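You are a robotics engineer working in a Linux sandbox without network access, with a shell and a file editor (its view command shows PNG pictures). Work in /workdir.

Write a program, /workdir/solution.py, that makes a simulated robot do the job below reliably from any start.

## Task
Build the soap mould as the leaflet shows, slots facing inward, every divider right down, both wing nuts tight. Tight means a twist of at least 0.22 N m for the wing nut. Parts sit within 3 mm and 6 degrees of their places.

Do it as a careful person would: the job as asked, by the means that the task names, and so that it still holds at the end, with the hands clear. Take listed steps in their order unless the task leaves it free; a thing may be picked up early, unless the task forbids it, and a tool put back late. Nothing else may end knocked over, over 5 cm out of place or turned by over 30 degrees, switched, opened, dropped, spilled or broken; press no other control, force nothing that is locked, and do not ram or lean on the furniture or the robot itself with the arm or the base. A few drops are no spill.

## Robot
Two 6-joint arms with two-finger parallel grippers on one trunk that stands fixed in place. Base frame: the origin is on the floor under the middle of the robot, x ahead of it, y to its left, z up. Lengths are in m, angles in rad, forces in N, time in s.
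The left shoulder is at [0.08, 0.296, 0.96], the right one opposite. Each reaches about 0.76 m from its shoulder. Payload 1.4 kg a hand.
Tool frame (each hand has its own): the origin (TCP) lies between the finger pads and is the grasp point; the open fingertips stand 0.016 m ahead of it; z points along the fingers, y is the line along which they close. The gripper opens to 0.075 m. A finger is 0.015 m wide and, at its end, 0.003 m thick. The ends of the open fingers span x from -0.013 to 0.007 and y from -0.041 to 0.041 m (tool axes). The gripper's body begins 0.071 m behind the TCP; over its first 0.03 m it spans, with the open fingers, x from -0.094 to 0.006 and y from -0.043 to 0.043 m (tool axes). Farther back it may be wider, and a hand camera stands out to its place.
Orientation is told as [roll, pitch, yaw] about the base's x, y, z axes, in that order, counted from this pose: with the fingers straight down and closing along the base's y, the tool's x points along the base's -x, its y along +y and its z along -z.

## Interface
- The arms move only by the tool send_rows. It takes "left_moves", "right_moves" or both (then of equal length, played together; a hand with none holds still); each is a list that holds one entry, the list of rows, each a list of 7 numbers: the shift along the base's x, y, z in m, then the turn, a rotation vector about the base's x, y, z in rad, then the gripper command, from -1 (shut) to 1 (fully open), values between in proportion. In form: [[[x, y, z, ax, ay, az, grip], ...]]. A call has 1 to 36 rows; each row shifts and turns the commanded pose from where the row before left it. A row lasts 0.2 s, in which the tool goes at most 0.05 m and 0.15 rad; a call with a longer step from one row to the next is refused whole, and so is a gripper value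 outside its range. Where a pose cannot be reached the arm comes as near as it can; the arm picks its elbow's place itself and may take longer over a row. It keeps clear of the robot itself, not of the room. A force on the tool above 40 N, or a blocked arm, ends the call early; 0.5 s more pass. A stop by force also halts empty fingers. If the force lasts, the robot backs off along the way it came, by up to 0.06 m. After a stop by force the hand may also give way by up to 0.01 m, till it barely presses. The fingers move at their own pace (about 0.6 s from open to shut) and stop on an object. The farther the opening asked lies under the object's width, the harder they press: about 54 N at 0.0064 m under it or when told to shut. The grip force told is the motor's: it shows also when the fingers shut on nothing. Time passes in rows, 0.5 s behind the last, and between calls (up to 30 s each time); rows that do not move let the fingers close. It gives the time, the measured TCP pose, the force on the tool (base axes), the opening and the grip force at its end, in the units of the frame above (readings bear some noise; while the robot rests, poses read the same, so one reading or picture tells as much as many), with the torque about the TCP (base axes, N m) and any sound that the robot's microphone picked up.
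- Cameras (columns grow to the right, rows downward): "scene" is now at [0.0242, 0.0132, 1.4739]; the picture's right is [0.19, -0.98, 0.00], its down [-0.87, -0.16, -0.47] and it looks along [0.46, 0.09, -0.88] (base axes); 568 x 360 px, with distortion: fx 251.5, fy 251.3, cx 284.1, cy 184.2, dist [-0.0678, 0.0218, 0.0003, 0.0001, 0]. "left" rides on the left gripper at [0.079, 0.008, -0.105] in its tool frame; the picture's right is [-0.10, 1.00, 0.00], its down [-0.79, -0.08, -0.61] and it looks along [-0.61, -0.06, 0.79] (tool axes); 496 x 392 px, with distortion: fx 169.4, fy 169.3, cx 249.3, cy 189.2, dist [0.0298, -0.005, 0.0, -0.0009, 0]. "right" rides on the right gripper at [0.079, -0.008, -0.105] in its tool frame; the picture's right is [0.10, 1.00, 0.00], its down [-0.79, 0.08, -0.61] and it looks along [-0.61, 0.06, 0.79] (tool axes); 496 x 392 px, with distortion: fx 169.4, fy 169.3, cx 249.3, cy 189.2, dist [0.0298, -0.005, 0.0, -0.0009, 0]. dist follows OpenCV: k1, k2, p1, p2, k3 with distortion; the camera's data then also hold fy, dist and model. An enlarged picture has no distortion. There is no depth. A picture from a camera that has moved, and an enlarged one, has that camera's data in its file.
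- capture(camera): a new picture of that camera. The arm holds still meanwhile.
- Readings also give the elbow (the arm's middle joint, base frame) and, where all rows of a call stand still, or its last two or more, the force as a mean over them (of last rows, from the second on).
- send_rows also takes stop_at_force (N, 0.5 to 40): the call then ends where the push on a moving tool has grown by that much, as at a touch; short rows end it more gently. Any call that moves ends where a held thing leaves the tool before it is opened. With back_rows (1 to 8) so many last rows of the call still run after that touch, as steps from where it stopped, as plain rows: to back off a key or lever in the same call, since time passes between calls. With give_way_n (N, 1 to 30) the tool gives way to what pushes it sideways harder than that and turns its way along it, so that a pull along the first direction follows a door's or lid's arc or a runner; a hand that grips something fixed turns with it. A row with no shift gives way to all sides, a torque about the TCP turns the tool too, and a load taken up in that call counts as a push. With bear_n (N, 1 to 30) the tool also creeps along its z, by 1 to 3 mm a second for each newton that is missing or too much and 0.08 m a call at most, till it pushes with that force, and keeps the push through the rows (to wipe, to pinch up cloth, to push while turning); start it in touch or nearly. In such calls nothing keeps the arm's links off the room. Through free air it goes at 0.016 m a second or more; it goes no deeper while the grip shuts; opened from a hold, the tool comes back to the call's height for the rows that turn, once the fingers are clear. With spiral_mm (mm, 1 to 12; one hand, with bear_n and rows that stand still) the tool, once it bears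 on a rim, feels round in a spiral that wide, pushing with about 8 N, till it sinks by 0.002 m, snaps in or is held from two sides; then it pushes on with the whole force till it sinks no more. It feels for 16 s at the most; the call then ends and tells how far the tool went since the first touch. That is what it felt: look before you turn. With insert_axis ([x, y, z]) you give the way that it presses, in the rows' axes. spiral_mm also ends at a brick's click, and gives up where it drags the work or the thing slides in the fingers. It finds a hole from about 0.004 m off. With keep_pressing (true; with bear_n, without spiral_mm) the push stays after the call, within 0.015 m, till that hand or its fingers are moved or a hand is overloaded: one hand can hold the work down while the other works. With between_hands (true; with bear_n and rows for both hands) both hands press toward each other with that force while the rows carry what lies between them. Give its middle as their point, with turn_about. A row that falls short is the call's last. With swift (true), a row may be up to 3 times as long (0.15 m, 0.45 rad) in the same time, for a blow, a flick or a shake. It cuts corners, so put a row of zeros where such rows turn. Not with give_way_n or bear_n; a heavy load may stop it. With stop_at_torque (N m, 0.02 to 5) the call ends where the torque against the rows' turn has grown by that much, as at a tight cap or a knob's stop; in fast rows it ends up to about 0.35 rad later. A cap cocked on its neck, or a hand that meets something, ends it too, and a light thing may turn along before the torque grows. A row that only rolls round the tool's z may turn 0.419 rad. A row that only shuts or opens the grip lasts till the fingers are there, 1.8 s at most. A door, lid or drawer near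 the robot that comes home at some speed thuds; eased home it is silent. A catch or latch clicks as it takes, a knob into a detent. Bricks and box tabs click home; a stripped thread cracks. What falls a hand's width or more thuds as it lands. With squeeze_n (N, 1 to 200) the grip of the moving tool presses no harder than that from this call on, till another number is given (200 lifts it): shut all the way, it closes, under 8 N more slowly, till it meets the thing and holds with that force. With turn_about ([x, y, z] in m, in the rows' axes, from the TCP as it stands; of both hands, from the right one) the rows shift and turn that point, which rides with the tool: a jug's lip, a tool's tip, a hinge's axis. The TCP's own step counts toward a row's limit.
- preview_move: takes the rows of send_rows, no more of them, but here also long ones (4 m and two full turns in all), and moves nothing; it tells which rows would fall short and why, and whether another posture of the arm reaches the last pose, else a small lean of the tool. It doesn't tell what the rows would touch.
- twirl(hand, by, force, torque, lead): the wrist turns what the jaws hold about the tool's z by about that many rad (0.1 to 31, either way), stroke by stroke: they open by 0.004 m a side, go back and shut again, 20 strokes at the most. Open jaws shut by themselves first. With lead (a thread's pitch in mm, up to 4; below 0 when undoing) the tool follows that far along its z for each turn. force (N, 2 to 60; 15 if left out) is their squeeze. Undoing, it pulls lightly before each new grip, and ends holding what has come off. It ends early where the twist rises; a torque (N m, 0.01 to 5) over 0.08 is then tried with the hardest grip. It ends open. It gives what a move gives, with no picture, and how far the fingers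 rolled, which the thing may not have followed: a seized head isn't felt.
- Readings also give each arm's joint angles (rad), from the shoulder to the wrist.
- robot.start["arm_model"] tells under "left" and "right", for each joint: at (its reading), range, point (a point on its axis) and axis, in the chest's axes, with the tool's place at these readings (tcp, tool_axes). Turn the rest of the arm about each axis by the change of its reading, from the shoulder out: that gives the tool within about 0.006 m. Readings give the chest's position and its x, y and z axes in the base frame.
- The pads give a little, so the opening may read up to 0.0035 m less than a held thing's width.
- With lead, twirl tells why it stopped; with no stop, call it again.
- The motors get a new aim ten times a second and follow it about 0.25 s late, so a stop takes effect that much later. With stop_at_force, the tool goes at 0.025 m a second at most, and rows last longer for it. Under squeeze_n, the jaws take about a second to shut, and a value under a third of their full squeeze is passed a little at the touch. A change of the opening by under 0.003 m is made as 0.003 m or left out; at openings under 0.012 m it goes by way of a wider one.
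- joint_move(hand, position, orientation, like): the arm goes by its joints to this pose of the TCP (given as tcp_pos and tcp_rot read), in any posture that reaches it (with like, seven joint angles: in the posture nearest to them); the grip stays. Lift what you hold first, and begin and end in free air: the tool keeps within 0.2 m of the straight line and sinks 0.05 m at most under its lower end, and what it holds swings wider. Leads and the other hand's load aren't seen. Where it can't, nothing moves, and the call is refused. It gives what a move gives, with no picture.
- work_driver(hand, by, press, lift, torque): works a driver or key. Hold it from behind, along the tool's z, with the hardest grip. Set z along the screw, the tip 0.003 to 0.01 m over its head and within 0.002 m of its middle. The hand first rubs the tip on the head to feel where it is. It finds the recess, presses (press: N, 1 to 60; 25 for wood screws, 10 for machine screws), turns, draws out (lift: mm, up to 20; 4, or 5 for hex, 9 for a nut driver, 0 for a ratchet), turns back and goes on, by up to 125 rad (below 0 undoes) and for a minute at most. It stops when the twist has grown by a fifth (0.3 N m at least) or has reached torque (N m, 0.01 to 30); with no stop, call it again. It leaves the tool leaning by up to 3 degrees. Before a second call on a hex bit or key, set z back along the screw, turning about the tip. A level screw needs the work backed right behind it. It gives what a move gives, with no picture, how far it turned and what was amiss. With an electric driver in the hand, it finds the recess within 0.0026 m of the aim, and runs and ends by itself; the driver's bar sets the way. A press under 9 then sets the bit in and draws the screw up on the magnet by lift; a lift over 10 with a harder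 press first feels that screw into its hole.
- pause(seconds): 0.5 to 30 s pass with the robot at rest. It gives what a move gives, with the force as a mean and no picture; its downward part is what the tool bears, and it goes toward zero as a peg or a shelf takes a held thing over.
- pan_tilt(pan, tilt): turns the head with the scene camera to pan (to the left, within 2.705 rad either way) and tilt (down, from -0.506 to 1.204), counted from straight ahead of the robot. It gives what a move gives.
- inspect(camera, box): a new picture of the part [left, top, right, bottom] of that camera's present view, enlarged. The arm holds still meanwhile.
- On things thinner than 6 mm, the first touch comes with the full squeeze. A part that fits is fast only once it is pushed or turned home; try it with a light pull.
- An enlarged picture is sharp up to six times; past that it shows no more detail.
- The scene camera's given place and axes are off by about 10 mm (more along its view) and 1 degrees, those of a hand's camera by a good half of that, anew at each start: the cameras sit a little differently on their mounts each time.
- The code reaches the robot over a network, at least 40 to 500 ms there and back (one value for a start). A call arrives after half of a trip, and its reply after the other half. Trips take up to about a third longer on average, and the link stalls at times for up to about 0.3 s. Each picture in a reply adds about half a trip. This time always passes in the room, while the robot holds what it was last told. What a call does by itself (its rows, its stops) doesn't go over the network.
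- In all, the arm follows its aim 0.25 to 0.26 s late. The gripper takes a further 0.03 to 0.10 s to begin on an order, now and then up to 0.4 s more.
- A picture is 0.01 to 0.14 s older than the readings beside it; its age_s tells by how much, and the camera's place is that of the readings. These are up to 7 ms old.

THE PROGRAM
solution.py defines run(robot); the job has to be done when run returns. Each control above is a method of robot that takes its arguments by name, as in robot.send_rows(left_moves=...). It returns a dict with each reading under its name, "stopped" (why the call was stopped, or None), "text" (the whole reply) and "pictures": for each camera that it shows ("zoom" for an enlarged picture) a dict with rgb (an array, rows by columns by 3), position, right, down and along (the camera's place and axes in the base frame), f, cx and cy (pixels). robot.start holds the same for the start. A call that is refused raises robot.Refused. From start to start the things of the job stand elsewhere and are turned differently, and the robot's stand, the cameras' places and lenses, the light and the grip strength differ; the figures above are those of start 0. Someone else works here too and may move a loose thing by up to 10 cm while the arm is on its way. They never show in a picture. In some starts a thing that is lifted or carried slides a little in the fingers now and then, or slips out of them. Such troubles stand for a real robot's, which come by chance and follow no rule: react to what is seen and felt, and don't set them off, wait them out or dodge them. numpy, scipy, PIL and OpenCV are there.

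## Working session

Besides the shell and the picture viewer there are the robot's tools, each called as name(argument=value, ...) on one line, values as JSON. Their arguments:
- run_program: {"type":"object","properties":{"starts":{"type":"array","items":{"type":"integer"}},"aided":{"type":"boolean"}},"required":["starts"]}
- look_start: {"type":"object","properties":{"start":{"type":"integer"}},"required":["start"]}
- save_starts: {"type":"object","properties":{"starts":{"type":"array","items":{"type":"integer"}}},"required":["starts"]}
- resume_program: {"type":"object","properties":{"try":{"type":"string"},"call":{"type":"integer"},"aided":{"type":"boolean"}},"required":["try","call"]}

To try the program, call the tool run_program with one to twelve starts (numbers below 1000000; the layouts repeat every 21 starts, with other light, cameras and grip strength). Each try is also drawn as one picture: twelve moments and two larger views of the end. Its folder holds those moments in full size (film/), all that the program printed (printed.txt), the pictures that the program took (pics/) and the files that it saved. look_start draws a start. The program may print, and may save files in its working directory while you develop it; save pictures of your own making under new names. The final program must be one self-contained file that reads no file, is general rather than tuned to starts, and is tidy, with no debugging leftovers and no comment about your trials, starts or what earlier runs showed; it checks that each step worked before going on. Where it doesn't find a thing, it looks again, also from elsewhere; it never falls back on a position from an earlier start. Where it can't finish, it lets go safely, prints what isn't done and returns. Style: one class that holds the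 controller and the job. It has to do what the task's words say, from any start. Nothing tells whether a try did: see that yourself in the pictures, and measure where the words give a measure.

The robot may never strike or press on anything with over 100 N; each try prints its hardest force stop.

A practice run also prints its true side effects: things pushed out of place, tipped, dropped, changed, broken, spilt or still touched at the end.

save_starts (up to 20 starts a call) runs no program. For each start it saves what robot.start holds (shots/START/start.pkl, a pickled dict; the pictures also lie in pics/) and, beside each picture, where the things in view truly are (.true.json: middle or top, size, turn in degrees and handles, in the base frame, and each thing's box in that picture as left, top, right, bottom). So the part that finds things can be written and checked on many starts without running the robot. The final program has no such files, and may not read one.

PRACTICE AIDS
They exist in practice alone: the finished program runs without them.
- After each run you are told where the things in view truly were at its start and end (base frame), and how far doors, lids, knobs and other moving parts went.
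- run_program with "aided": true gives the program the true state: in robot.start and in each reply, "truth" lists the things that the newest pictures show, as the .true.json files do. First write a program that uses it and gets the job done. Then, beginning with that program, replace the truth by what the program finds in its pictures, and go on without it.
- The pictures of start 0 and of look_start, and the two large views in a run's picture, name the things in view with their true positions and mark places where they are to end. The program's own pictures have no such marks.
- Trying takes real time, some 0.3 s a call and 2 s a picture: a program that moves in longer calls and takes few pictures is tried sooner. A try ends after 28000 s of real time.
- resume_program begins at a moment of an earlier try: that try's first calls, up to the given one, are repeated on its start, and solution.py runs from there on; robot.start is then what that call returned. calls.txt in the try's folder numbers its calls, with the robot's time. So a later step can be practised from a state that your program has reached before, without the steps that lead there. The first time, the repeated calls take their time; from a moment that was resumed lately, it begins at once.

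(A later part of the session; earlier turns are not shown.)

```bash
cd /workdir && rm -r src && cp -r src_040 src && cat src/a_geom.py src/b_arm.py src/d_parts.py src/d_plan.py
```

```text
"""Builds the guest soap mould with two arms, guided by the hand cameras."""
from contextlib import suppress
from functools import lru_cache
from itertools import product
from types import SimpleNamespace as Record

import cv2
import numpy as np
from numpy.linalg import inv, norm
from scipy.optimize import least_squares
from scipy.spatial import ConvexHull
from scipy.spatial.distance import cdist
from scipy.spatial.transform import Rotation

MM = 1e-3
DEG = np.pi / 180
TABLE = 0.74
TABLE_GREEN = np.array([98.0, 115.0, 90.0])
UP = np.array([0.0, 0.0, 1.0])
FINGERS_DOWN = np.diag([-1.0, 1.0, -1.0])
GREEN, GREY, WHITE, LIGHT, DARK, GOLD, PURPLE, PALE = (1 << bit for bit in range(8))
ALSO_LOOKS = {GOLD: LIGHT | WHITE, WHITE: PALE, LIGHT: PALE}


# ------------------------------------------------------------------ poses

def turn(vector):
    """Rotation matrix of a rotation vector, or of each of many."""
    vector = np.asarray(vector, float)
    return cv2.Rodrigues(vector)[0] if vector.ndim == 1 else Rotation.from_rotvec(vector).as_matrix()


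def turn_of(matrix):
    """Rotation vector of a rotation matrix or a pose."""
    return Rotation.from_matrix(matrix[..., :3, :3]).as_rotvec()


def unit(v):
    return v / np.maximum(norm(v, axis=-1, keepdims=True), 1e-12)


def pose(place=(0, 0, 0), axes=np.eye(3)):
    result = np.zeros(max(np.shape(place)[:-1], axes.shape[:-2]) + (4, 4))
    result[..., :3, :3], result[..., :3, 3], result[..., 3, 3] = axes, place, 1
    return result


def level(x, y, z, yaw=0.0):
    """Upright pose."""
    return pose((x, y, z), turn(UP * yaw))


def yaw_of(frame):
    return np.arctan2(frame[1, 0], frame[0, 0])


def wrap(angle, period=2 * np.pi):
    return (angle + period / 2) % period - period / 2


def apply(frame, points):
    return np.asarray(points) @ frame[:3, :3].T + frame[:3, 3]


def moved(frame, shift=(0, 0, 0), spin=(0, 0, 0)):
    """The pose shifted, and turned about its own origin, in the outer axes."""
    return pose(frame[:3, 3] + shift, turn(spin) @ frame[:3, :3])


def raised(frames, height):
    return pose(UP * height) @ frames


def about(point, spin, shift=(0, 0, 0)):
    """The motion that turns about a point and then shifts."""
    return pose(np.add(point, shift), turn(spin)) @ pose(np.negative(point))


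def gap(start, end):
    """Shift and turn that lead from one pose to another, in the outer axes."""
    spin = turn_of(end[..., :3, :3] @ start[..., :3, :3].swapaxes(-1, -2))
    return np.concatenate([end[..., :3, 3] - start[..., :3, 3], spin], -1)


# ------------------------------------------------------------------ shapes

def box(x0, x1, y0, y1, z0, z1):
    return np.array([[x, y, z] for x in (x0, x1) for y in (y0, y1) for z in (z0, z1)], float)


def upright_plate(outline, half):
    return np.array([[x, y, z] for x, z in outline for y in (-half, half)], float)


def rod(x, radius, z0, z1, sides=16):
    angles = np.arange(sides) * 2 * np.pi / sides
    radius *= (1 + 1 / np.cos(np.pi / sides)) / 2
    return np.array([[x + radius * np.cos(a), radius * np.sin(a), z] for a in angles for z in (z0, z1)])


def hull_planes(corners):
    planes = ConvexHull(corners).equations
    return planes[np.sort(np.unique(planes.round(6) + 0.0, axis=0, return_index=True)[1])]


def depth_in(planes, points):
    """How deep each point lies in a union of convex solids; negative outside."""
    heights = points @ planes[..., :3].reshape(-1, 3).T + planes[..., 3].ravel()
    return -heights.reshape(len(points), *planes.shape[:2]).max(2).min(1)


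def make_shape(name, colour, solids, rings=(), metal=(), step=3.0):
    """A union of convex solids (corners in mm) with points sampled along its edges.

    rings are rims of holes as (z, radius, side); metal names the solids of no set colour.
    """
    faces = [hull_planes(corners) for corners in solids]
    most = max(map(len, faces))
    planes = np.array([np.vstack([f] + [f[:1]] * (most - len(f))) for f in faces])
    rows = []
    for index, (corners, face) in enumerate(zip(solids, faces)):
        touches = np.abs(corners @ face[:, :3].T + face[:, 3]) < 1e-3
        for a, b in zip(*np.tril_indices(len(face), -1)):
            ends = np.flatnonzero(touches[:, a] & touches[:, b])
            if len(ends) > 1:
                first, run = corners[ends[0]], corners[ends[-1]] - corners[ends[0]]
                count = max(1, round(norm(run) / step))
                rows += [np.r_[first + t * run, unit(run), face[a, :3], face[b, :3], index, ends[0], ends[-1], t]
                         for t in (np.arange(count) + 0.5) / count]
    rows = np.array(rows)
    at, along, one, two, source = np.split(rows, [3, 6, 9, 12], 1)
    corner = (one * two).sum(1)
    filled = [depth_in(planes, at + 0.05 * way) > 0 for way in (one + two, one - two, two - one)]
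    filled[1:] = [np.where(np.abs(corner) > 0.05, filled[0], f) for f in filled[1:]]
    convex = ~(filled[0] | filled[1] | filled[2])
    keep = convex | (filled[0] & (filled[1] != filled[2]))
    out = unit(np.where(convex[:, None], one + two, np.where(filled[1][:, None], two - one, one - two)))
    table = np.c_[at * MM, along, one, two, out, convex, corner > 0.8, np.isin(source[:, 0], metal)][keep]
    for z, radius, side in rings:
        for a in np.arange(16) * np.pi / 8:
            spoke = np.array([np.cos(a), np.sin(a), 0])
            row = np.r_[(radius * spoke + z * UP) * MM, np.cross(UP, spoke), np.tile(side * UP, 3), 0, 0, 0]
            table = np.vstack([table, row])
    planes[..., 3] *= MM
    corners = np.vstack(solids) * MM
    return Record(name=name, colour=colour, planes=planes, solids=[s * MM for s in solids], source=source[keep],
                  corners=corners, low=corners.min(0), high=corners.max(0), middle=(corners.min(0) + corners.max(0)) / 2,
                  at=table[:, 0:3], along=table[:, 3:6], one=table[:, 6:9], two=table[:, 9:12], out=table[:, 12:15],
                  convex=table[:, 15] > 0, round=table[:, 16] > 0, metal=table[:, 17] > 0)


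def crossed(shape, points, eye):
    """Which of the lines from the points to the eye pass through the shape (all in its frame)."""
    result = np.zeros(len(points), bool)
    run = eye - points
    run[np.abs(run) < 1e-12] = 1e-12
    a, b = (shape.low - points) / run, (shape.high - points) / run
    near = np.flatnonzero(np.minimum(a, b).max(1).clip(0) < np.maximum(a, b).min(1).clip(None, 1))
    if len(near):
        normals = shape.planes[..., :3].reshape(-1, 3).T
        size = (len(near), *shape.planes.shape[:2])
        height = (points[near] @ normals).reshape(size) + shape.planes[..., 3]
        slope = (run[near] @ normals).reshape(size)
        slope[np.abs(slope) < 1e-12] = 1e-12
        cut = -height / slope
        enter, leave = np.where(slope < 0, cut, 0).max(2), np.where(slope > 0, cut, 1).min(2)
        result[near] = (enter.clip(0) < leave.clip(None, 1)).any(1)
    return result


def clearance(one, one_pose, two, two_pose, beyond=0.03):
    """About how far two shapes are apart, up to a bound; negative where they overlap."""
    result = beyond
    apart = norm(apply(one_pose, one.middle) - apply(two_pose, two.middle))
    if apart > beyond + norm(one.high - one.middle) + norm(two.high - two.middle):
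        return result
    for solid, frame, other, place in ((one, one_pose, two, two_pose), (two, two_pose, one, one_pose)):
        points = apply(inv(frame) @ place, other.at)
        points = points[((points > solid.low - result) & (points < solid.high + result)).all(1)]
        if len(points):
            result = min(result, -depth_in(solid.planes, points).max())
    return result


# ------------------------------------------------------------------ arms

JOINT_AXES = np.eye(3)[[2, 1, 1, 1, 2, 0]]
STRAIGHT = np.array([0, 0, np.pi / 2, 0, np.pi / 2, 0])
REAL_JOINTS = [0, 1, 3, 4, 5, 6]
HAND_LINE = np.array([(-0.044, 0, -0.08, 1), (0, 0, 0, 1), (0.08, 0, -0.105, 1)])
ELBOW_ROOM = 0.165
INWARD = 64 * DEG


def make_chain(model, chest):
    """An arm's links in the posture with a level forearm, from which all joint angles are counted here."""
    now, ranges, points, axes = (np.array(model[key], float)[REAL_JOINTS] for key in ("at", "range", "point", "axis"))
    points, axes, carry = points + chest, unit(axes), np.eye(4)
    for k in range(6):
        points[k], axes[k] = apply(carry, points[k]), carry[:3, :3] @ axes[k]
        carry = pose(points[k], turn(axes[k] * (STRAIGHT[k] - now[k]))) @ pose(-points[k]) @ carry
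    sign = np.sign((axes * JOINT_AXES).sum(1))
    points[:, 1], points[4:, 0], points[4:, 2] = points[0, 1], points[4, 0], points[3, 2]
    tcp = apply(carry, np.array(model["tcp"]) + chest)
    tool = pose((tcp[0], points[0, 1], tcp[2]), (carry[:3, :3] @ np.array(model["tool_axes"]).T).round())
    limits = np.sort((ranges - STRAIGHT[:, None]) * sign[:, None], 1)
    limits[0] = limits[0].clip(*np.sort(np.sign(points[0, 1]) * np.array([-INWARD, np.pi])))
    return Record(points=points, tool=tool, limits=limits)


def forward(chain, angles):
    """The tool's pose for one or many postures."""
    result = chain.tool
    for k in range(5, -1, -1):
        spin = turn(np.multiply.outer(angles[..., k], JOINT_AXES[k]))
        result = pose(chain.points[k] - spin @ chain.points[k], spin) @ result
    return result


def inverse(chain, tools):
    """Joint angles for one or many tool poses, and how far they stay from the arm's limits and the trunk (rad)."""
    root, shoulder, elbow, wrist, centre = chain.points[:5]
    axes = tools[..., :3, :3] @ chain.tool[:3, :3].T
    reach = tools[..., :3, 3] - axes @ (chain.tool[:3, 3] - centre)
    x, y = reach[..., 0] - root[0], reach[..., 1] - root[1]
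    swing = np.arctan2(y, x)
    cos, sin = np.cos(swing)[..., None], np.sin(swing)[..., None]
    ahead, aside = cos * axes[..., 0, :] + sin * axes[..., 1, :], cos * axes[..., 1, :] - sin * axes[..., 0, :]
    pitch = np.arctan2(-axes[..., 2, 0], ahead[..., 0])
    pitch = np.where(pitch < -np.pi / 2, pitch + 2 * np.pi, pitch)
    bend, roll = np.arcsin(aside[..., 0].clip(-1, 1)), np.arctan2(-aside[..., 2], aside[..., 1])
    upper, lower = (complex(*link[[0, 2]]) for link in (elbow - shoulder, wrist - elbow))
    span = (np.hypot(x, y) + root[0] - shoulder[0] + 1j * (reach[..., 2] - shoulder[2])
            - (centre[0] - wrist[0]) * np.exp(-1j * pitch))
    fold = (np.abs(span) ** 2 - abs(upper) ** 2 - abs(lower) ** 2) / (2 * abs(upper) * abs(lower))
    third = np.arccos(fold.clip(-1, 1)) + np.angle(lower / upper)
    second = np.angle((upper + lower * np.exp(-1j * third)) / span)
    angles = np.stack([swing, second, third, pitch - second - third, bend, roll], -1)
    room = np.minimum(angles - chain.limits[:, 0], chain.limits[:, 1] - angles).min(-1)
    x, y, z = np.moveaxis(tools[..., :3, :] @ HAND_LINE.T, -2, 0)
    shelf = np.hypot((x - 0.15).clip(0), (z - 0.87).clip(0))
    foot = norm([x - root[0], np.abs(y) - abs(root[1]), (z - shoulder[2]).clip(0)], axis=0) - 0.05
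    return angles, np.min([room, 3 * (0.99 - np.abs(fold)), 20 * (np.minimum(shelf, foot).min(-1) - 0.069)], 0)


def skeleton(chain, angles):
    """Points along an arm's middle line, from the elbow to the fingers and on to the camera."""
    joints = [apply(forward(chain, angles * (np.arange(6) < k)) @ inv(chain.tool), chain.points[k]) for k in (2, 3, 4)]
    ends = np.vstack([joints, HAND_LINE @ forward(chain, angles)[:3].T])
    return np.linspace(ends[:-1], ends[1:], 6).reshape(-1, 3)


def spaced(chain, postures, shift, spin):
    """Postures along a path through the given ones, at most a shift and a spin apart, closer at its ends."""
    fine = np.vstack([postures[:1]] + [np.linspace(a, b, 2 + int(np.abs(b - a).max() / 0.03))[1:]
                                       for a, b in zip(postures, postures[1:])])
    tools = forward(chain, fine)
    steps = gap(tools[:-1], tools[1:])
    clock = np.r_[0, np.maximum(norm(steps[:, :3], axis=1) / shift, norm(steps[:, 3:], axis=1) / spin).cumsum()]
    pace = np.ones(int(np.ceil(clock[-1])) + 1)
    pace[[0, -1]] = 0.5
    ticks = pace.cumsum() * clock[-1] / pace.sum()
    return np.array([np.interp(ticks, clock, column) for column in fine.T]).T


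# ------------------------------------------------------------------ the hand and the parts (sizes in mm)

BOTH = (1, -1)


@lru_cache(None)
def jaws(opening):
    """The two fingers, in the tool's frame."""
    cuts = ((16, -4.7, 2.8, 0, 2), (-1, -22.6, 5.6, 0.8, 2.8), (-15, -31, 8.8, 0.8, 2.8), (-28, -39.6, 14.6, 0.8, 2.8),
            (-46, -95, 20, 0.8, 16), (-68, -95, 24, 0.8, 20))
    solids = [np.array([[x, way * (opening / 2 + y), z] for z, far, thick, inner, thin in pair
                        for x, y in ((7, inner), (7, thick), (far, inner), (far, thin))])
              for way in BOTH for pair in zip(cuts, cuts[1:])]
    return make_shape("jaws", GREY, solids, step=2.0)


WRIST = make_shape("wrist", GREY, [box(-94, 6, -52, 52, -101, -68), rod(-44, 36, -240, -101, 8),
                          box(60, 100, -28, 28, -126, -84), box(6, 80, -14, 14, -130, -100)], step=8.0)

BASE = make_shape("base", DARK, [rod(110 * way, 3.85, 22, 88) for way in BOTH] +
                  [box(-135, 135, -75, 75, 4, 14), box(-135, 135, -46.3, 46.3, 14, 22)] +
                  [box(-135, 135, 59.7 * way, 75 * way, 14, 22) for way in BOTH] +
                  [box(122.7 * end, 135 * end, 46.3 * way, 59.7 * way, 14, 22) for end in BOTH for way in BOTH],
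                  metal=(0, 1))
SIDE = make_shape("long side", LIGHT, [box(-122, 122, -6, 2, 0, 48), box(-122, 122, 2, 6, 0, 8)] +
                  [box(a * way, b * way, 2, 6, 8, 48) for a, b in ((2.7, 41.8), (47.2, 86.3), (97.7, 122)) for way in BOTH])
END = make_shape("short end", LIGHT, [box(-50, 50, -5, 1, 0, 40)] + [box(2.7 * way, 50 * way, 1, 5, 0, 40) for way in BOTH], step=2.0)
SPINE = make_shape("long divider", WHITE, [box(-90, 90, -2, 2, 0, 17.5)] +
                   [box(a * way, b * way, -2, 2, 17.5, 36) for a, b in ((2.7, 41.8), (47.2, 90)) for way in BOTH])
CROSS = make_shape("cross divider", PURPLE, [box(-50, 50, -2, 2, 18.5, 36), upright_plate(((-16, 36), (-14, 54), (14, 54), (16, 36)), 2)] +
                   [box(2.7 * way, 50 * way, -2, 2, 0, 18.5) for way in BOTH], step=2.0)
BAR = make_shape("clamp bar", DARK, [box(-68, 68, -9, 9, 6, 16)] + [box(60 * way, 68 * way, -9, 9, 0, 6) for way in BOTH],
                 rings=[(16, 4.6, 1), (6, 4.6, -1)], step=2.0)
WING = np.array([(6.2, 2.2), (11.7, 3.7), (18.65, 12.5), (18.1, 18.3), (13.9, 19.3), (6.2, 10.6)])
NUT = make_shape("wing nut", GOLD, [np.vstack([rod(0, 7.5, 0, 9.3), rod(0, 6.75, 10.2, 10.2)[::2]])] +
                 [upright_plate(WING * (way, 1), 1.55) for way in BOTH], rings=[(10.2, 4.3, 1), (0, 4.3, -1)], step=1.2)
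BLOCK = make_shape("divider block", LIGHT, [box(-35, 35, -61, 61, 0, 6)] +
                   [box(-35, 35, max(y - 14.3, -61), min(y + 14.3, 61), 6, 14) for y in (-68, -34, 0, 34, 68)])
LEAFLET = make_shape("leaflet", WHITE, [np.array([[x, y, z] for x in (-210, 210) for y, z in ((-97, 0), (97, 0), (0, 270), (50, 270))])],
                     step=10.0)
FLOOR = make_shape("floor", DARK, [box(-1000, 0, -1500, 1500, -2, -1)], step=500.0)


def look_alikes(shape, frames, yaws, slides=(0,)):
    """Poses of a shape, each turned about its middle by some yaws and slid along its length."""
    return [about(apply(frame, shape.middle), UP * yaw, slide * frame[:3, 0]) @ frame
            for frame, yaw, slide in product(frames, yaws, slides)]


def resting(shape, quarter):
    """The pose of a shape that lies on the origin, rolled by so many quarter turns about its length."""
    frame = pose(axes=turn([quarter * np.pi / 2, 0, 0]))
    return moved(frame, (*-apply(frame, shape.middle)[:2], -apply(frame, shape.corners)[:, 2].min()))


for kind, quarters in ((BLOCK, [0]), (SIDE, [0, 1, 3]), (END, [0, 1, 3]), (SPINE, [1, 0]), (CROSS, [1, 0]),
                       (BAR, [0, 1, 2]), (NUT, [1, 0, 1.3])):
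    kind.rests = [resting(kind, quarter) for quarter in quarters]
    kind.yaws = np.radians({GOLD: [0, 180, *range(30, 180, 30), *range(210, 360, 30)], LIGHT: [0, 180]}.get(kind.colour, [0]))
    kind.slides = np.array([0] if kind in (BLOCK, NUT) else [0, -12, 12, -24, 24, -36, 36]) * MM
BASE.rests, BASE.yaws, BASE.slides = [np.eye(4)], np.zeros(1), np.zeros(1)
LOOSE = (SIDE, END, SPINE, CROSS, BAR, NUT)
RACK = [(SPINE, level(0, 0.051, 0.006))] + [(CROSS, level(0, y, 0.006)) for y in (0.017, -0.017, -0.051)]

FIXED = np.full(6, 1e-5)
PLAY = np.array([0.7 * MM, 0.4 * MM, 0.4 * MM, 0.7 * DEG, 0.2 * DEG, 0.2 * DEG])
ON_THREAD = np.array([0.3 * MM, 0.3 * MM, 0.4 * MM, 0.3 * DEG, 0.3 * DEG, 8 * DEG])
ROCKING = np.array([0.01 * MM, 0.5 * MM, 0.01 * MM, 4 * DEG, 0.01 * DEG, 2 * DEG])
IN_HAND = np.array([1.5 * MM, 0.6 * MM, 0.3 * MM, 0.6 * DEG, 0.2 * DEG, 0.6 * DEG])
SLIPPED = np.array([4 * MM, 1 * MM, 4 * MM, 1.5 * DEG, 3 * DEG, 1.5 * DEG])
SINKING = np.array([1.5 * MM, 0.6 * MM, 4 * MM, 0.7 * DEG, 2 * DEG, 0.3 * DEG])


def pinches(width, places, tilts, facing=np.eye(3), pad=(1, 16), spare=24, sink=0, squeeze=200):
    """Grasps across a width, with the pad's point (tool x, z) at each of the places (x, y, z, cost) on a part.

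    A positive tilt leans the hand toward its camera. The jaws first open wider by spare, and are set down
    deeper by sink, so that they feel the table.
    """
    return [Record(tool=pose(np.multiply(place, MM), facing @ turn(UP * flip) @ turn([0, -tilt * DEG, 0]) @ FINGERS_DOWN)
                   @ pose((-pad[0] * MM, 0, -pad[1] * MM)),
                   width=width * MM, opening=(width + spare) * MM, cost=cost, sink=sink * MM, squeeze=squeeze)
            for *place, cost in places for flip in (0, np.pi) for tilt in tilts]


def both_ways(z, costs):
    return [(x, 0, z, cost) for offset, cost in costs.items() for x in {offset, -offset}]


TILTS = (-30, -20, -10, 0, 10, 20, 30, 38, 45)
SIDE.grasps = pinches(12, both_ways(30, {0: 0, 25: 0, 55: 0.1, 72: 0.5}), TILTS)
END.grasps = pinches(10, both_ways(25, {0: 0, 20: 0.1, 28: 0.2, 38: 0.8}), TILTS)
SPINE.grasps = pinches(4, both_ways(21, {22: 0, 65: 0.5}), TILTS, spare=20)
CROSS.grasps = pinches(4, both_ways(40, {0: 0}), TILTS, spare=20)
BAR.grasps = pinches(18, both_ways(10, {0: 0, 22: 0.1, 45: 0.8}), TILTS)
NUT.grasps = pinches(37, [(0, 0, 14, 0)], range(-130, 131, 5), turn(UP * np.pi / 2), pad=(1, 13), spare=16, sink=4, squeeze=20)
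TURNING = pinches(15, [(0, 0, 5.5, 0)], [0], pad=(1, 13), spare=20, sink=4)
NUT.grasps += TURNING
BASE.grasps = [grasp for yaw in range(0, 180, 15)
               for grasp in pinches(8, both_ways(44, {110: 0}), TILTS[2:], turn(UP * yaw * DEG), pad=(0, 5), spare=30)]
for kind in (SIDE, END, SPINE, CROSS, BAR):
    for grasp in kind.grasps:  # the camera should see the end of the part that lies under it
        x, _, z = apply(inv(grasp.tool), kind.corners).T
        grasp.cost += min(3, 100 * max(0, (x - 0.15 * z).max() - 0.075))

SIDE.seats = [level(0, -0.053, 0.014), level(0, 0.053, 0.014, np.pi)]
END.seats = [level(0.092 * way, 0, 0.022, way * np.pi / 2) for way in BOTH]
SPINE.seats = [level(0, 0, 0.022)]
CROSS.seats = [level(x, 0, 0.022, np.pi / 2) for x in (0.0445, 0, -0.0445)]
BAR.seats = [level(0.11 * way, 0, 0.056, np.pi / 2) for way in BOTH]
NUT.seats = [level(0.11 * way, 0, 0.072) for way in BOTH]
SIDE.drop, END.drop, SPINE.drop, CROSS.drop, BAR.drop, NUT.drop = 0.008, 0.04, 0.04, 0.04, 0.026, 0.016


# ------------------------------------------------------------------ finding things on the table

CELL = 2 * MM
CORNER = np.array([0.1, -0.7])
CELLS = (700, 420)
LAYER, LAYERS = 4 * MM, 18
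STEADY = np.diag([2 * MM] * 3 + [0.3 * DEG] * 3) ** 2
ROUGH = np.diag([20 * MM] * 3 + [3.5 * DEG] * 3) ** 2


def map_to_view(view, camera, height):
    """The homography from a level map over the table, whose rows run along x and columns along y, to a view."""
    plane = inv(camera)[:3] @ [[0, CELL, CORNER[0]], [CELL, 0, CORNER[1]], [0, 0, TABLE + height], [0, 0, 1]]
    return np.array([[view.f, 0, view.centre[0]], [0, view.f, view.centre[1]], [0, 0, 1]]) @ plane


def from_above(view, camera, image, height):
    """A picture of a view laid on a level map."""
    mapping = map_to_view(view, camera, height)
    laid = cv2.warpPerspective(image, mapping, CELLS, flags=cv2.INTER_NEAREST | cv2.WARP_INVERSE_MAP)
    depth = np.add.outer(mapping[2, 1] * np.arange(CELLS[1]), mapping[2, 0] * np.arange(CELLS[0]) + mapping[2, 2])
    return laid * (depth > 0.02)


def disc(diameter):
    size = 2 * round(diameter / CELL / 2) + 1
    return cv2.getStructuringElement(cv2.MORPH_ELLIPSE, (size, size))


def patches(mask):
    """The connected patches of a map, the largest first: their cells' places, and the rectangle round them."""
    count, labels, stats, _ = cv2.connectedComponentsWithStats(mask.astype(np.uint8))
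    for index in 1 + np.argsort(-stats[1:, cv2.CC_STAT_AREA]):
        points = np.argwhere(labels == index) * CELL + CORNER
        centre, (length, width), angle = cv2.minAreaRect(points.astype(np.float32))
        yield Record(points=points, centre=centre, length=max(length, width) + CELL, width=min(length, width) + CELL,
                     yaw=angle * DEG + (np.pi / 2 if width > length else 0))


def spot_base(view, camera):
    """The base as a body posed in the camera's frame, or None."""
    labels = from_above(view, camera, view.labels, 18 * MM)
    wood = cv2.morphologyEx((labels & DARK > 0).astype(np.uint8), cv2.MORPH_CLOSE, disc(8 * MM))
    for patch in patches(cv2.morphologyEx(wood, cv2.MORPH_OPEN, disc(0.05))):
        if 0.2 < patch.length < 0.36 and 0.09 < patch.width < 0.22:
            body = Record(shape=BASE, pose=inv(camera) @ level(*patch.centre, TABLE, patch.yaw), held=True,
                          slack=np.repeat([0.02, 0.06], 3))
            fit([view], np.eye(4), ROUGH, [body], reaches=(36, 24, 16, 10, 6, 4, 3, 2))
            if body.match > 0.8 and body.support > 300:
                return body
    return None


def cells_of(points):
    """Row and column in the map of each point."""
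    return tuple(((points[..., :2] - CORNER) / CELL).round().astype(int).clip(0, np.array(CELLS[::-1]) - 1).T)


def footprint(points, margin=0.0):
    """The map's cells that lie under the hull of some points, or within a margin of it."""
    mask = np.zeros(CELLS[::-1], np.uint8)
    rows, columns = cells_of(points)
    cv2.fillConvexPoly(mask, cv2.convexHull(np.c_[columns, rows].astype(np.int32)), 1)
    return cv2.dilate(mask, disc(2 * margin)) > 0


def carve(shots, known=(), top=None):
    """For each colour, how sure it is that a place over the table has it: a stack of maps, one for each LAYER.

    shots are (view, camera) pairs; what they show of the known things, or beside the table top, is left out.
    """
    colours = (GREEN, WHITE, LIGHT, DARK, GOLD, PURPLE)
    votes = np.zeros((len(colours), LAYERS, *CELLS[::-1]), np.float32)
    for view, camera in shots:
        masks = {colour: view.labels & colour for colour in colours}
        masks[GREEN] = cv2.erode(masks[GREEN], np.ones((3, 3)))
        masks[LIGHT] = cv2.morphologyEx(masks[LIGHT], cv2.MORPH_OPEN, np.ones((3, 3)))
        masks[GOLD] = cv2.dilate(masks[GOLD], np.ones((3, 3)))
        labels = sum(masks.values())
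        if top is not None:
            ground = cv2.warpPerspective(top.astype(np.uint8), map_to_view(view, camera, 0), tuple(view.size))
            labels[ground == 0] &= GREEN
        for thing in known:
            hidden = cv2.dilate(silhouette(view, thing.shape, inv(camera) @ thing.pose), np.ones((5, 5)))
            labels[hidden > 0] &= ~np.uint8(thing.shape.colour | GOLD)
        away = np.indices(CELLS[::-1]).T * CELL + CORNER - camera[:2, 3]
        weight = ((np.square(away).sum(2).T + (camera[2, 3] - TABLE) ** 2) ** -2).astype(np.float32, order="C")
        for layer in range(LAYERS):
            laid = from_above(view, camera, labels, layer * LAYER)
            for count, colour in zip(votes[:, layer], colours):
                cv2.accumulate(weight, count, laid & colour)
    seen = votes.sum(0) + 1e-6
    shares = {colour: count / (0.7 * count + 0.3 * seen + 3 * votes[0]) for colour, count in zip(colours, votes)}
    return shares | {GREEN: votes[0] / seen}


def search(shares, members, allowed, yaws):
    """The place on the table where a group of (shape, pose) fills the carved colours best, and its score."""
    probes = []
    for shape, frame in members:
        chosen = np.flatnonzero(shape.convex & ~shape.round & ~shape.metal & (shape.at[:, 2] < 0.06))
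        chosen = chosen[np.linspace(0, len(chosen) - 1, 60 // len(members) + 10).astype(int)]
        for reach, worth in ((-1.5 * MM, 1), (7 * MM, -1)):
            probes.append((shares[shape.colour], apply(frame, shape.at[chosen] + reach * shape.out[chosen]),
                           worth / len(chosen) / len(members)))

    def scores(cells, yaw):
        total = 0
        for share, points, worth in probes:
            offsets = (points @ turn(UP * yaw).T / (CELL, CELL, LAYER)).round().astype(int)
            index = offsets[:, 2].clip(0, LAYERS - 1) * share[0].size + offsets[:, 0] * CELLS[0] + offsets[:, 1]
            total += worth * share.take(np.add.outer(cells @ (CELLS[0], 1), index), mode="clip").sum(1)
        return total

    def best(cells, angles):
        table = np.array([scores(cells, yaw) for yaw in angles])
        row, column = np.unravel_index(table.argmax(), table.shape)
        return table.max(), cells[column], angles[row]

    cells = 2 * np.argwhere(allowed[::2, ::2])
    if not len(cells):
        return 0, np.eye(4)
    _, cell, yaw = best(cells, yaws)
    score, cell, yaw = best(cell + np.argwhere(np.ones((7, 7))) - 3, yaw + np.arange(-6, 7) * DEG)
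    return score, level(*(cell * CELL + CORNER), TABLE, yaw)


def map_table(shots):
    """The cells of the table top, and the leaflet's pose."""
    shares = carve(shots)
    green = cv2.morphologyEx((shares[GREEN][0] > 0.6).astype(np.uint8), cv2.MORPH_OPEN, disc(0.02))
    points = next(patches(green)).points
    far = footprint(points) & footprint(box(0.6, 1, -1, 1, 0, 0))
    behind = far & (shares[GREEN][0] < 0.3)
    behind[::4] = behind[:, ::4] = False
    leaflet = search(shares, [(LEAFLET, np.eye(4))], behind, np.arange(-120, -59, 4) * DEG)[1]
    top = far.astype(np.uint8)
    top[cells_of(points)] = 1
    top = cv2.morphologyEx(np.pad(top, 60), cv2.MORPH_CLOSE, disc(0.2))[60:-60, 60:-60]
    return cv2.erode(top, disc(0.016)) > 0, leaflet


def locate(shots, top, allowed, known, wanted):
    """Gives each wanted group of parts its likeliest place on the table, and other guesses there.

    A group is a list of parts that keep their places to each other. Returns the groups that were not found.
    """
    known, missing, last = list(known), [], None
    for group in wanted:
        first = group[0]
        if first.shape is not last:
            shares, last = carve(shots, known, top), first.shape
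        free = allowed & ~np.any([footprint(apply(k.pose, k.shape.corners), 8 * MM) for k in known], 0)
        layouts = [[rest @ inv(first.pose) @ part.pose for part in group] for rest in first.shape.rests]
        steps = 10 if len(group) > 1 and first.pose[2, 3] else 45  # a group that was seen before keeps its heading
        yaws = yaw_of(first.pose) + np.arange(-steps, steps) * 4 * DEG

        def guess(frames, cells):
            """Tries the places where the last member's middle may be."""
            middle = apply(frames[-1], group[-1].shape.middle)
            members = [(part.shape, pose(middle * (-1, -1, 0)) @ frame) for part, frame in zip(group, frames)]
            layer = 3 if group[-1].shape is BASE else min(round(middle[2] / LAYER), LAYERS - 1)
            score, place = search(shares, members, cells & (shares[group[-1].shape.colour][layer] > 0.35), yaws)
            return score + 0.1 * (frames is layouts[0]), place @ members[0][1]

        score, place = max((guess(frames, free) for frames in layouts), key=lambda entry: entry[0])
        if score < 0.22:
            missing.append(group)
            continue
        near = free & footprint(apply(place, first.shape.middle)[None], 0.04)
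        others = [guess(frames, near) for frames in layouts] if len(group) == 1 else [(score, place)]
        change = place @ inv(first.pose)
        for part in group:
            part.pose = change @ part.pose
        first.guesses = [frame for value, frame in others if value > 0.12]
        DEBUG('located', first.shape.name, np.array([v for v, _ in others]), place[:3, 3] * 1e3, round(yaw_of(place) / DEG))
        known += group
    return missing
```

```bash
cd /workdir && cat src/e_core.py src/f_find.py
```

```text
# ------------------------------------------------------------------ the job

SHIVER = np.array([0.5, 1.1, -0.8, 0.7, -0.65, -0.7]) * DEG
FOLDED = np.array([0, -0.2, 0.3, 1.35, 0, 0])
STRETCHED = np.array([0, 0.45, -0.45, 1.35, 0, 0])
CARRY = np.array([0, 0.1, 0.05, 1.35, 0, 0])
WIDE_OPEN = 0.075
RELEASE = 0.01
FEELING = (0, 2 * MM, 0, 3 * MM, 3 * MM, 4 * MM, 0, 5 * MM, 5 * MM)
NUT_OPEN = 0.052
TIGHT = 0.22
STARTED = 11.5 * MM
BY_THE_WINGS = 5.0
SETBACKS = 12
STROKE = np.linspace(np.pi / 2, -np.pi / 2, 13)
SLOPS = list(product((0, -10, 10, -20, 20, -35, 35, -50, 50), (0, -7, 7, -15, 15, -25, 25, -35, 35)))
ASIDE = 0.69


class Setback(Exception):
    """A step did not work out."""


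class MouldBuilder:
    """Controls both arms and builds the mould."""

    def __init__(self, robot):
        self.robot = robot
        self.parts = []
        self.reserved = False
        self.arms = [self.make_arm(side) for side in ("left", "right")]
        self.note(robot.start)

    # -------------------------------------------------------------- moving

    def make_arm(self, side):
        start = self.robot.start
        chain = make_chain(start["arm_model"][side], np.array(start["chest position"]))
        tool = self.read_pose(start, side)
        angles = inverse(chain, tool)[0]
        outward = np.sign(chain.points[0, 1]) * np.eye(6)[0]
        view = make_view(start["pictures"][side], TABLE_GREEN)
        return Record(side=side, outward=outward, chain=chain, angles=angles, aim=angles, sag=np.zeros(6),
                      offsets=np.zeros(6), fix=np.eye(4), opening=WIDE_OPEN, load=None, resting=False, astray=False,
                      mount=inv(tool) @ view.stated, lens=Record(f=view.f, centre=view.centre, size=view.size),
                      table=view.table)

    @staticmethod
    def read_pose(reply, side):
        axes = Rotation.from_euler("xyz", reply[side + "_tcp_rot"]).as_matrix() @ FINGERS_DOWN
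        return pose(reply[side + "_tcp_pos"], axes)

    def note(self, reply):
        """Takes in the readings of a reply."""
        self.reply = reply
        for arm in self.arms:
            arm.angles = inverse(arm.chain, self.read_pose(reply, arm.side))[0]
            arm.width = reply[arm.side + "_gripper_width"]
            arm.force, arm.torque = (np.array(reply[arm.side + key]) for key in ("_ft_force", "_torque"))

    @staticmethod
    def posture(arm):
        """The joint angles as they truly are."""
        return arm.angles + arm.offsets

    def tool(self, arm):
        return arm.fix @ forward(arm.chain, self.posture(arm))

    @staticmethod
    def solve(arm, tools):
        return inverse(arm.chain, inv(arm.fix) @ tools)

    def send(self, arm, aims, **options):
        """Sends one row for each commanded posture. Returns why the robot stopped early, if it did."""
        for first in range(0, len(aims), 36):
            batch = np.vstack([arm.aim, aims[first:first + 36]])
            tools = forward(arm.chain, batch)
            rows = np.c_[gap(tools[:-1], tools[1:]), np.full(len(batch) - 1, 2 * arm.opening / WIDE_OPEN - 1)]
            self.note(self.robot.send_rows(**{arm.side + "_moves": [rows.tolist()]}, **options))
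            arm.resting = False
            stopped = self.reply["stopped"] or ("out of reach" if "out of reach" in self.reply["text"] else None)
            arm.aim, arm.astray = arm.angles if stopped else batch[-1], arm.astray or stopped == "out of reach"
            LAG(self, arm)
            if arm.load and arm.width < arm.grasped - 2 * MM:
                raise Setback(f"the {arm.load.shape.name} slipped out of the jaws")
            if stopped:
                return stopped
        return None

    def glide(self, arm, postures, pace=1.0, shiver=0.0, **options):
        """Moves through true postures. A shiver, which dies away at the end, keeps the joints from sticking."""
        pace = min(pace, 0.6) if shiver else pace
        path = spaced(arm.chain, np.vstack([arm.aim + arm.offsets - arm.sag, postures]), 0.04 * pace, 0.12 * pace)
        if shiver:
            path = np.vstack([path, [path[-1]] * 4])
            left = np.arange(len(path))[::-1]
            path += np.outer((-1) ** left * (left / 4).clip(0, 1), shiver * SHIVER)
        return self.send(arm, path - arm.offsets + arm.sag, **options)

    def slide(self, arm, *goals, **options):
        """Moves the tool along straight lines through the given poses."""
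        tools = [arm.fix @ forward(arm.chain, arm.aim + arm.offsets - arm.sag)]
        for goal in goals:
            start, step = tools[-1], gap(tools[-1], goal)
            count = 1 + int(max(norm(step[:3]) / 0.015, norm(step[3:]) / 0.1))
            tools += [moved(start, *np.split(step * (k + 1) / count, 2)) for k in range(count)]
        return self.glide(arm, self.solve(arm, np.array(tools[1:]))[0], **options)

    def settle(self, arm, goal, within=1.2 * MM, tries=3, pace=0.4):
        """Moves to a pose in free air and corrects until the tool is there; what a joint lacks is its sag."""
        for _ in range(tries):
            self.slide(arm, goal, pace=pace, shiver=1)
            miss = gap(self.tool(arm), goal)
            arm.sag = (arm.sag + 0.5 * (self.solve(arm, goal)[0] - self.posture(arm))).clip(-2 * DEG, 2 * DEG)
            if norm(miss[:3]) < within and norm(miss[3:]) < within / 0.15:
                break

    def grip(self, arm, opening, **options):
        arm.opening = opening
        self.send(arm, arm.aim[None], **options)

    def other(self, arm):
        return self.arms[arm is self.arms[0]]

    @staticmethod
    def hand(tool, opening, load=None):
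        """The shapes and poses of a hand and its load."""
        return [(jaws(round(opening / MM)), tool), (WRIST, tool)] + ([(load.shape, tool @ load.held)] if load else [])

    def things(self, *left_out):
        """The shapes and poses of what stands on the table."""
        loads = [arm.load for arm in self.arms if arm.load]
        return [(part.shape, part.pose) for part in self.parts if part not in loads and part not in left_out]

    @staticmethod
    def room(members, things, enough=0.03):
        """How far some shapes stay from others, from the table and from the walls, up to a bound."""
        least = enough
        for shape, frame in members:
            corners = apply(frame, shape.corners)
            height = corners[:, 2].min() - TABLE
            least = min(least, height + (0.012 if shape is not WRIST and height > -1 * MM else 0),
                        ASIDE - np.abs(corners[:, 1]).max())
            for thing in things:
                least = clearance(shape, frame, *thing, least) if least > 0 else least
        return least

    def travel(self, arm, goal, alone=True):
        """Moves to a posture, swinging as far up on the way as it takes to keep clear of everything."""
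        other = self.other(arm)
        if alone:
            self.rest(other)
        things = self.things() + self.hand(self.tool(other), other.width, other.load)
        start, arm.fix, arm.sag = self.posture(arm), np.eye(4), np.zeros(6)

        bones = skeleton(other.chain, self.posture(other))

        def room_at(posture):
            tool = forward(arm.chain, posture)
            return min(self.room(self.hand(tool, arm.opening, arm.load), things), inverse(arm.chain, tool)[1] + 0.025,
                       cdist(skeleton(arm.chain, posture), bones).min() - ELBOW_ROOM + 0.025)

        needed, ways = min(0.025, 0.8 * room_at(start), 0.8 * room_at(goal)), []
        for shares in sorted(product((0, 0.15, 0.4, 1), repeat=2), key=sum):
            vias = [end + share * (CARRY - end) * (0, 1, 1, 1, 1, 0) for end, share in zip((start, goal), shares)]
            path = spaced(arm.chain, np.array([start, *vias, goal]), 0.025, 0.15)
            ways.append((min(map(room_at, path)), [*vias, goal]))
            if ways[-1][0] >= needed:
                break
        if stopped := self.glide(arm, max(ways, key=lambda way: way[0])[1], pace=0.7 if arm.load else 1):
            raise Setback(f"the {arm.side} arm was stopped on its way ({stopped})")

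    def rest(self, arm):
        if not arm.resting:
            self.travel(arm, FOLDED + 25 * DEG * arm.outward, alone=False)
            if arm.astray:  # after a row that fell short, only this tells the commanded pose again
                tool = forward(arm.chain, arm.aim)
                orientation = Rotation.from_matrix(tool[:3, :3] @ FINGERS_DOWN).as_euler("xyz")
                self.note(self.robot.joint_move(hand=arm.side, position=tool[:3, 3].tolist(), orientation=orientation.tolist(),
                                                like=list(self.reply[arm.side + "_joint angles"])))
            arm.resting, arm.astray = True, False

    # -------------------------------------------------------------- looking

    def camera(self, arm):
        return self.tool(arm) @ arm.mount

    def picture(self, arm, points=None, rim=12):
        """A view through the hand's camera, enlarged to the given points (camera's frame) if there are any."""
        if points is None:
            picture = self.robot.capture(camera=arm.side)["pictures"][arm.side]
        else:
            size = arm.lens.size
            pixels = project(arm.lens, points).clip(0, size)
            half = size / 2 * ((np.ptp(pixels, axis=0) + 2 * rim) / size).max().clip(1 / 6, 1)
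            middle = ((pixels.min(0) + pixels.max(0)) / 2).clip(half, size - half)
            corners = np.r_[middle - half, middle + half].round().astype(int).tolist()
            picture = self.robot.inspect(camera=arm.side, box=corners)["pictures"]["zoom"]
        view = make_view(picture, arm.table)
        arm.table = 0.85 * arm.table + 0.15 * view.table
        return view

    def vantages(self, arm, point, distance, heading=0.0, slant=0.0):
        """Postures that have a point in the free part of the picture, the nearest to the wishes first.

        The heading is counted from the way in which the arm reaches for the point.
        """
        radial = np.arctan2(*(point - arm.chain.points[0])[1::-1])
        grid = np.meshgrid(np.arange(-9, 10) * 15 * DEG, np.arange(8) * 9 * DEG, (1, 1.25, 1.55, 1.9), (0, -0.5, 0.5))
        turns, slants, ranges, sways = (values.ravel() for values in grid)
        axes = turn(np.outer(radial + turns + sways, UP)) @ turn(np.outer(16 * DEG - slants, (0, 1, 0))) @ FINGERS_DOWN
        sight = np.c_[np.sin(slants) * np.cos(radial + turns), np.sin(slants) * np.sin(radial + turns), -np.cos(slants)]
        eyes = point - distance * ranges[:, None] * sight
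        postures, room = self.solve(arm, pose(eyes - axes @ arm.mount[:3, 3], axes))
        order = np.argsort(np.abs(turns - heading) + np.abs(slants - slant) + 2 * np.log(ranges) + 2 * np.abs(sways))
        return np.vstack([postures[order[room[order] > 0.1]], FOLDED])

    def survey(self):
        """Looks over the whole table with both hands. Returns each view with its arm and joint readings."""
        shots = []
        for arm in self.arms:
            self.rest(arm)
        for arm in self.arms:
            arm.opening = WIDE_OPEN
            for swing, posture in ((20, STRETCHED), (-15, STRETCHED), (-50, STRETCHED),
                                   (-60, FOLDED), (-20, FOLDED), (25, FOLDED)):
                self.glide(arm, posture + swing * DEG * arm.outward)
                shots.append(Record(arm=arm, angles=arm.angles, view=self.picture(arm)))
        return shots

    @staticmethod
    def camera_of(shot):
        return forward(shot.arm.chain, shot.angles + shot.arm.offsets) @ shot.arm.mount

    def sight_fingers(self, arm):
        """Measures where the camera sits on the hand. Returns that pose and the share of the fingers found."""
        fingers = Record(shape=jaws(round(arm.width / MM)), pose=inv(arm.mount), held=True,
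                         slack=np.repeat([0.01, 0.007], 3))
        view = self.picture(arm, apply(fingers.pose, box(0, 0, -0.05, 0.05, -0.03, 0.03)))
        fit([view], np.eye(4), ROUGH, [fingers], reaches=(50, 35, 20, 12, 8, 6, 5))
        return inv(fingers.pose), fingers.match

    def calibrate(self, shots):
        """Finds the joints' offsets and the cameras' mounts from several views of the fingers and of the base."""
        found = [(body.match * body.support, self.camera_of(shot) @ body.pose) for shot in shots
                 if (body := spot_base(shot.view, self.camera_of(shot)))]
        if not found:
            raise Setback("the base is not in sight")
        rough = max(found, key=lambda entry: entry[0])[1]
        sightings = []
        for arm in self.arms:
            mounts = []
            for aside, distance, slant in ((0, 0.36, 40), (50, 0.3, 0), (25, 0.36, 0), (0, 0.3, 0),
                                           (-25, 0.3, 40), (-50, 0.3, 0)):
                self.glide(arm, self.vantages(arm, rough[:3, 3], distance, aside * DEG, slant * DEG)[0], shiver=1)
                if sum(match > 0.85 for _, match in mounts) < 2:
                    mounts.append(self.sight_fingers(arm))
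                view = self.picture(arm)
                body = spot_base(view, self.camera(arm))
                if body:
                    close = self.picture(arm, apply(body.pose, BASE.at))
                    fit([close], np.eye(4), ROUGH, [body], reaches=(24, 16, 10, 6, 4, 3, 2, 2))
                if body and body.match > 0.8:
                    if np.dot((self.camera(arm) @ body.pose)[:3, 0], rough[:3, 0]) < 0:
                        body.pose = body.pose @ level(0, 0, 0, np.pi)
                    sightings.append(Record(arm=arm, angles=arm.angles, base=body.pose))
                shots.append(Record(arm=arm, angles=arm.angles, view=view))
            best = max(match for _, match in mounts)
            changes = [gap(arm.mount, mount) for mount, match in mounts if match > 0.8 * best]
            arm.mount = moved(arm.mount, *np.split(np.median(changes, 0), 2))
            self.rest(arm)
        mounts = [arm.mount for arm in self.arms]

        def misfit(values):
            for arm, mount, (offsets, change) in zip(self.arms, mounts, values[3:].reshape(2, 2, 6)):
                arm.offsets, arm.mount = offsets, pose(change[:3], turn(change[3:])) @ mount
            base = level(*values[:2], TABLE, values[2])
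            gaps = [gap(self.camera_of(s), base @ inv(s.base)) / np.repeat([1.2 * MM, 0.2 * DEG], 3) for s in sightings]
            return np.r_[np.ravel(gaps), values[3:] / np.tile(np.repeat([2 * DEG, 0.6 * MM, 0.3 * DEG], (6, 3, 3)), 2)]

        result = least_squares(misfit, np.r_[rough[:2, 3], yaw_of(rough), np.zeros(24)], loss="soft_l1")
        misfit(result.x)
        DEBUG('cal', len(sightings), result.x[:2] * 1e3, result.x[2] / DEG, result.fun[:-24].reshape(-1, 6).std(0),
              result.x[3:].reshape(2, 12) * np.repeat([57.3, 1e3, 57.3], (6, 3, 3)))
        for arm in self.arms:
            arm.chain.limits = arm.chain.limits + arm.offsets[:, None]
        return level(*result.x[:2], TABLE, result.x[2])

    def add_part(self, shape, frame=np.eye(4), on=None):
        """on is the part that carries this one; guesses are the poses it may have until it has been examined."""
        part = Record(number=len(self.parts), shape=shape, pose=frame, on=on, held=None, guesses=[], done=False)
        self.parts.append(part)
        return part

    def group(self, part):
        """The part that stands on the table under this one, or itself, followed by all that it carries."""
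        root = part.on or part
        return [root] + [other for other in self.parts if other.on is root]

    def take_stock(self):
        """Calibrates the arms and finds everything on the table."""
        shots = self.survey()
        base = self.calibrate(shots)
        self.top, leaflet = map_table([(shot.view, self.camera_of(shot)) for shot in shots])
        self.ground = self.top & footprint(box(0, 0.8, -ASIDE, ASIDE, 0, 0))
        self.ground &= ~footprint(apply(leaflet, box(-0.21, 0.21, -0.095, 0.4, 0, 0)))
        edge = self.top[:, CELLS[0] // 4:-CELLS[0] // 4].argmax(0) * CELL + CORNER[0]
        slope, middle = np.polyfit((np.arange(len(edge)) - len(edge) / 2) * CELL, edge, 1)
        self.floor = (FLOOR, level(middle, 0, TABLE, -slope))
        DEBUG('edge', middle, slope)
        known = [self.add_part(LEAFLET, leaflet), self.add_part(BASE, base)]
        self.base, self.block = known[1], self.add_part(BLOCK)
        for shape, frame in RACK:
            self.add_part(shape, frame, self.block)
        for shape in (SIDE, SIDE, BAR, BAR, END, END, NUT, NUT):
            self.add_part(shape)
        self.search_table(shots, known)

    def search_table(self, shots, known):
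        """Finds all but the known parts in the shots, and looks again from other places for any that are missing."""
        wanted = [self.group(part) for part in self.parts if not part.on and part not in known]
        for x in (0.4, 0.62, None):
            views = [(shot.view, self.camera_of(shot)) for shot in shots]
            missing = locate(views, self.top, self.ground, known, wanted)
            if not missing:
                return
            for arm, y in product(self.arms if x else [], (0.45, 0.25, 0.05)):
                point = np.array([x, y * arm.outward[0], TABLE])
                self.rest(self.other(arm))
                self.glide(arm, self.vantages(arm, point, 0.32)[0])
                shots.append(Record(arm=arm, angles=arm.angles, view=self.picture(arm)))
        raise Setback(f"a {missing[0][0].shape.name} is nowhere to be seen")

    @staticmethod
    def body(part):
        slack = PLAY if part.on else FIXED
        if part.shape is NUT:
            slack = ON_THREAD if part.on else FIXED if part.pose[2, 2] > 0.7 else ROCKING
        return Record(shape=part.shape, pose=part.pose, held=False, slack=slack)

    def match(self, arm, views, group, doubt, reaches):
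        """Fits a group of parts, which may have shifted on the table, and the hand's load to some views."""
        camera, centre = self.camera(arm), apply(group[0].pose, group[0].shape.middle)
        shifts = np.c_[np.eye(6)[:, :2] * doubt[0], np.r_[np.cross(UP, camera[:3, 3] - centre), UP] * doubt[1]]
        bodies = [self.body(part) for part in group]
        if arm.load:
            bodies.append(Record(shape=arm.load.shape, pose=inv(arm.mount) @ arm.load.held, held=True, slack=IN_HAND))
        near = [thing for thing in self.things(*(self.parts[part.number] for part in group))
                if norm(thing[1][:3, 3] - centre) < 0.25]
        covers = [(shape, inv(camera) @ frame) for shape, frame in near + [self.floor] + self.hand(self.tool(arm), arm.width)[:1]]
        result = fit(views, camera, STEADY + shifts @ shifts.T, bodies, covers, reaches)
        change = camera @ inv(result.camera)
        result.shift = about(centre, UP * turn_of(change), (apply(change, centre) - centre) * (1, 1, 0))
        result.fix, result.bodies = result.shift @ inv(change), bodies
        result.view, result.covers = views[-1], covers
        return result

    def accept(self, arm, group, result):
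        """Takes a match for true: what is level in it goes to the parts, the rest corrects the arm."""
        for part, body in zip(group, result.bodies):
            part.pose = result.shift @ body.pose
        arm.fix = result.fix @ arm.fix
        if arm.load:
            arm.load.held = arm.mount @ result.bodies[-1].pose

    def look(self, arm, part, *spots, doubt=(4 * MM, 1.5 * DEG)):
        """Measures a part that is about where it was, with its group and the load. Says whether it was there.

        Each of the spots, which are sets of points, gets an enlarged picture.
        """
        group, views = self.group(part), []
        for points in spots or [apply(part.pose, part.shape.at)]:
            points = apply(inv(self.camera(arm)), points)
            spread = doubt[0] / np.median(norm(points, axis=1))
            views.append(self.picture(arm, points, 6 + 2 * spread * arm.lens.f))
        result = self.match(arm, views, group, doubt, narrowing(2.5 * spread * views[-1].f))
        REPORT(self, arm, 'look', part, result)
        own = [body for body, member in zip(result.bodies, group) if part in (member, member.on)]
        if not (made_out(own) or made_out(result.bodies[:len(group)]) and own[0].support > 0.45 * own[0].edges):
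            return None
        self.accept(arm, group, result)
        return result

    def go_and_see(self, part, distance, aside=0.0, slant=20 * DEG):
        """Brings the nearer hand's camera over a part. Returns that arm."""
        point = apply(part.pose, part.shape.middle)
        arm = min(self.arms, key=lambda each: norm(point - each.chain.points[0]))
        arm.fix, arm.opening = np.eye(4), WIDE_OPEN
        for posture in self.vantages(arm, point, distance, aside, slant):
            if self.room(self.hand(forward(arm.chain, posture), WIDE_OPEN), self.things()) >= 0.03:
                self.travel(arm, posture)
                return arm
        raise Setback(f"there is no place to look at the {part.shape.name} from")

    def choose(self, arm, part, guesses, margin):
        """Takes a picture, and accepts the guess at a part's pose that fits it best when moved by up to a margin.

        Returns the two best poses, or none if the part is not there.
        """
        group = self.group(part)
        layout = [inv(part.pose) @ member.pose for member in group]
        points = np.vstack([apply(inv(self.camera(arm)) @ guess @ place, member.shape.at)
                            for guess in guesses for member, place in zip(group, layout)])
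        spread = margin / np.median(norm(points, axis=1))
        view, results = self.picture(arm, points, 6 + spread * arm.lens.f), []
        for guess in guesses:
            trial = [Record(**vars(member) | dict(pose=guess @ place)) for member, place in zip(group, layout)]
            results.append(self.match(arm, [view], trial, (margin / 2, 8 * margin), narrowing(spread * view.f)))
        results.sort(key=lambda result: -sum(body.score for body in result.bodies))
        DEBUG('  scores', np.array([sum(body.score for body in result.bodies) for result in results[:8]]).round())
        REPORT(self, arm, 'choose', part, results[0])
        if not made_out(results[0].bodies):
            return []
        self.accept(arm, group, results[0])
        return [result.shift @ result.bodies[0].pose for result in results[:2]]

    def examine(self, part):
        """Settles from close by how a part lies, out of its guesses and their look-alikes."""
        shape = part.shape
        for aside in (0, 45 * DEG, -45 * DEG):
            arm = self.go_and_see(part, 0.17 + 0.5 * shape.high[0], aside)
            best = self.choose(arm, part, look_alikes(shape, part.guesses or [part.pose], shape.yaws), 0.02)
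            if best and self.choose(arm, part, look_alikes(shape, best, shape.yaws[:2], shape.slides), 0.007):
                part.guesses = []
                return
        raise Setback(f"the {shape.name} is not where it seemed to be")
```

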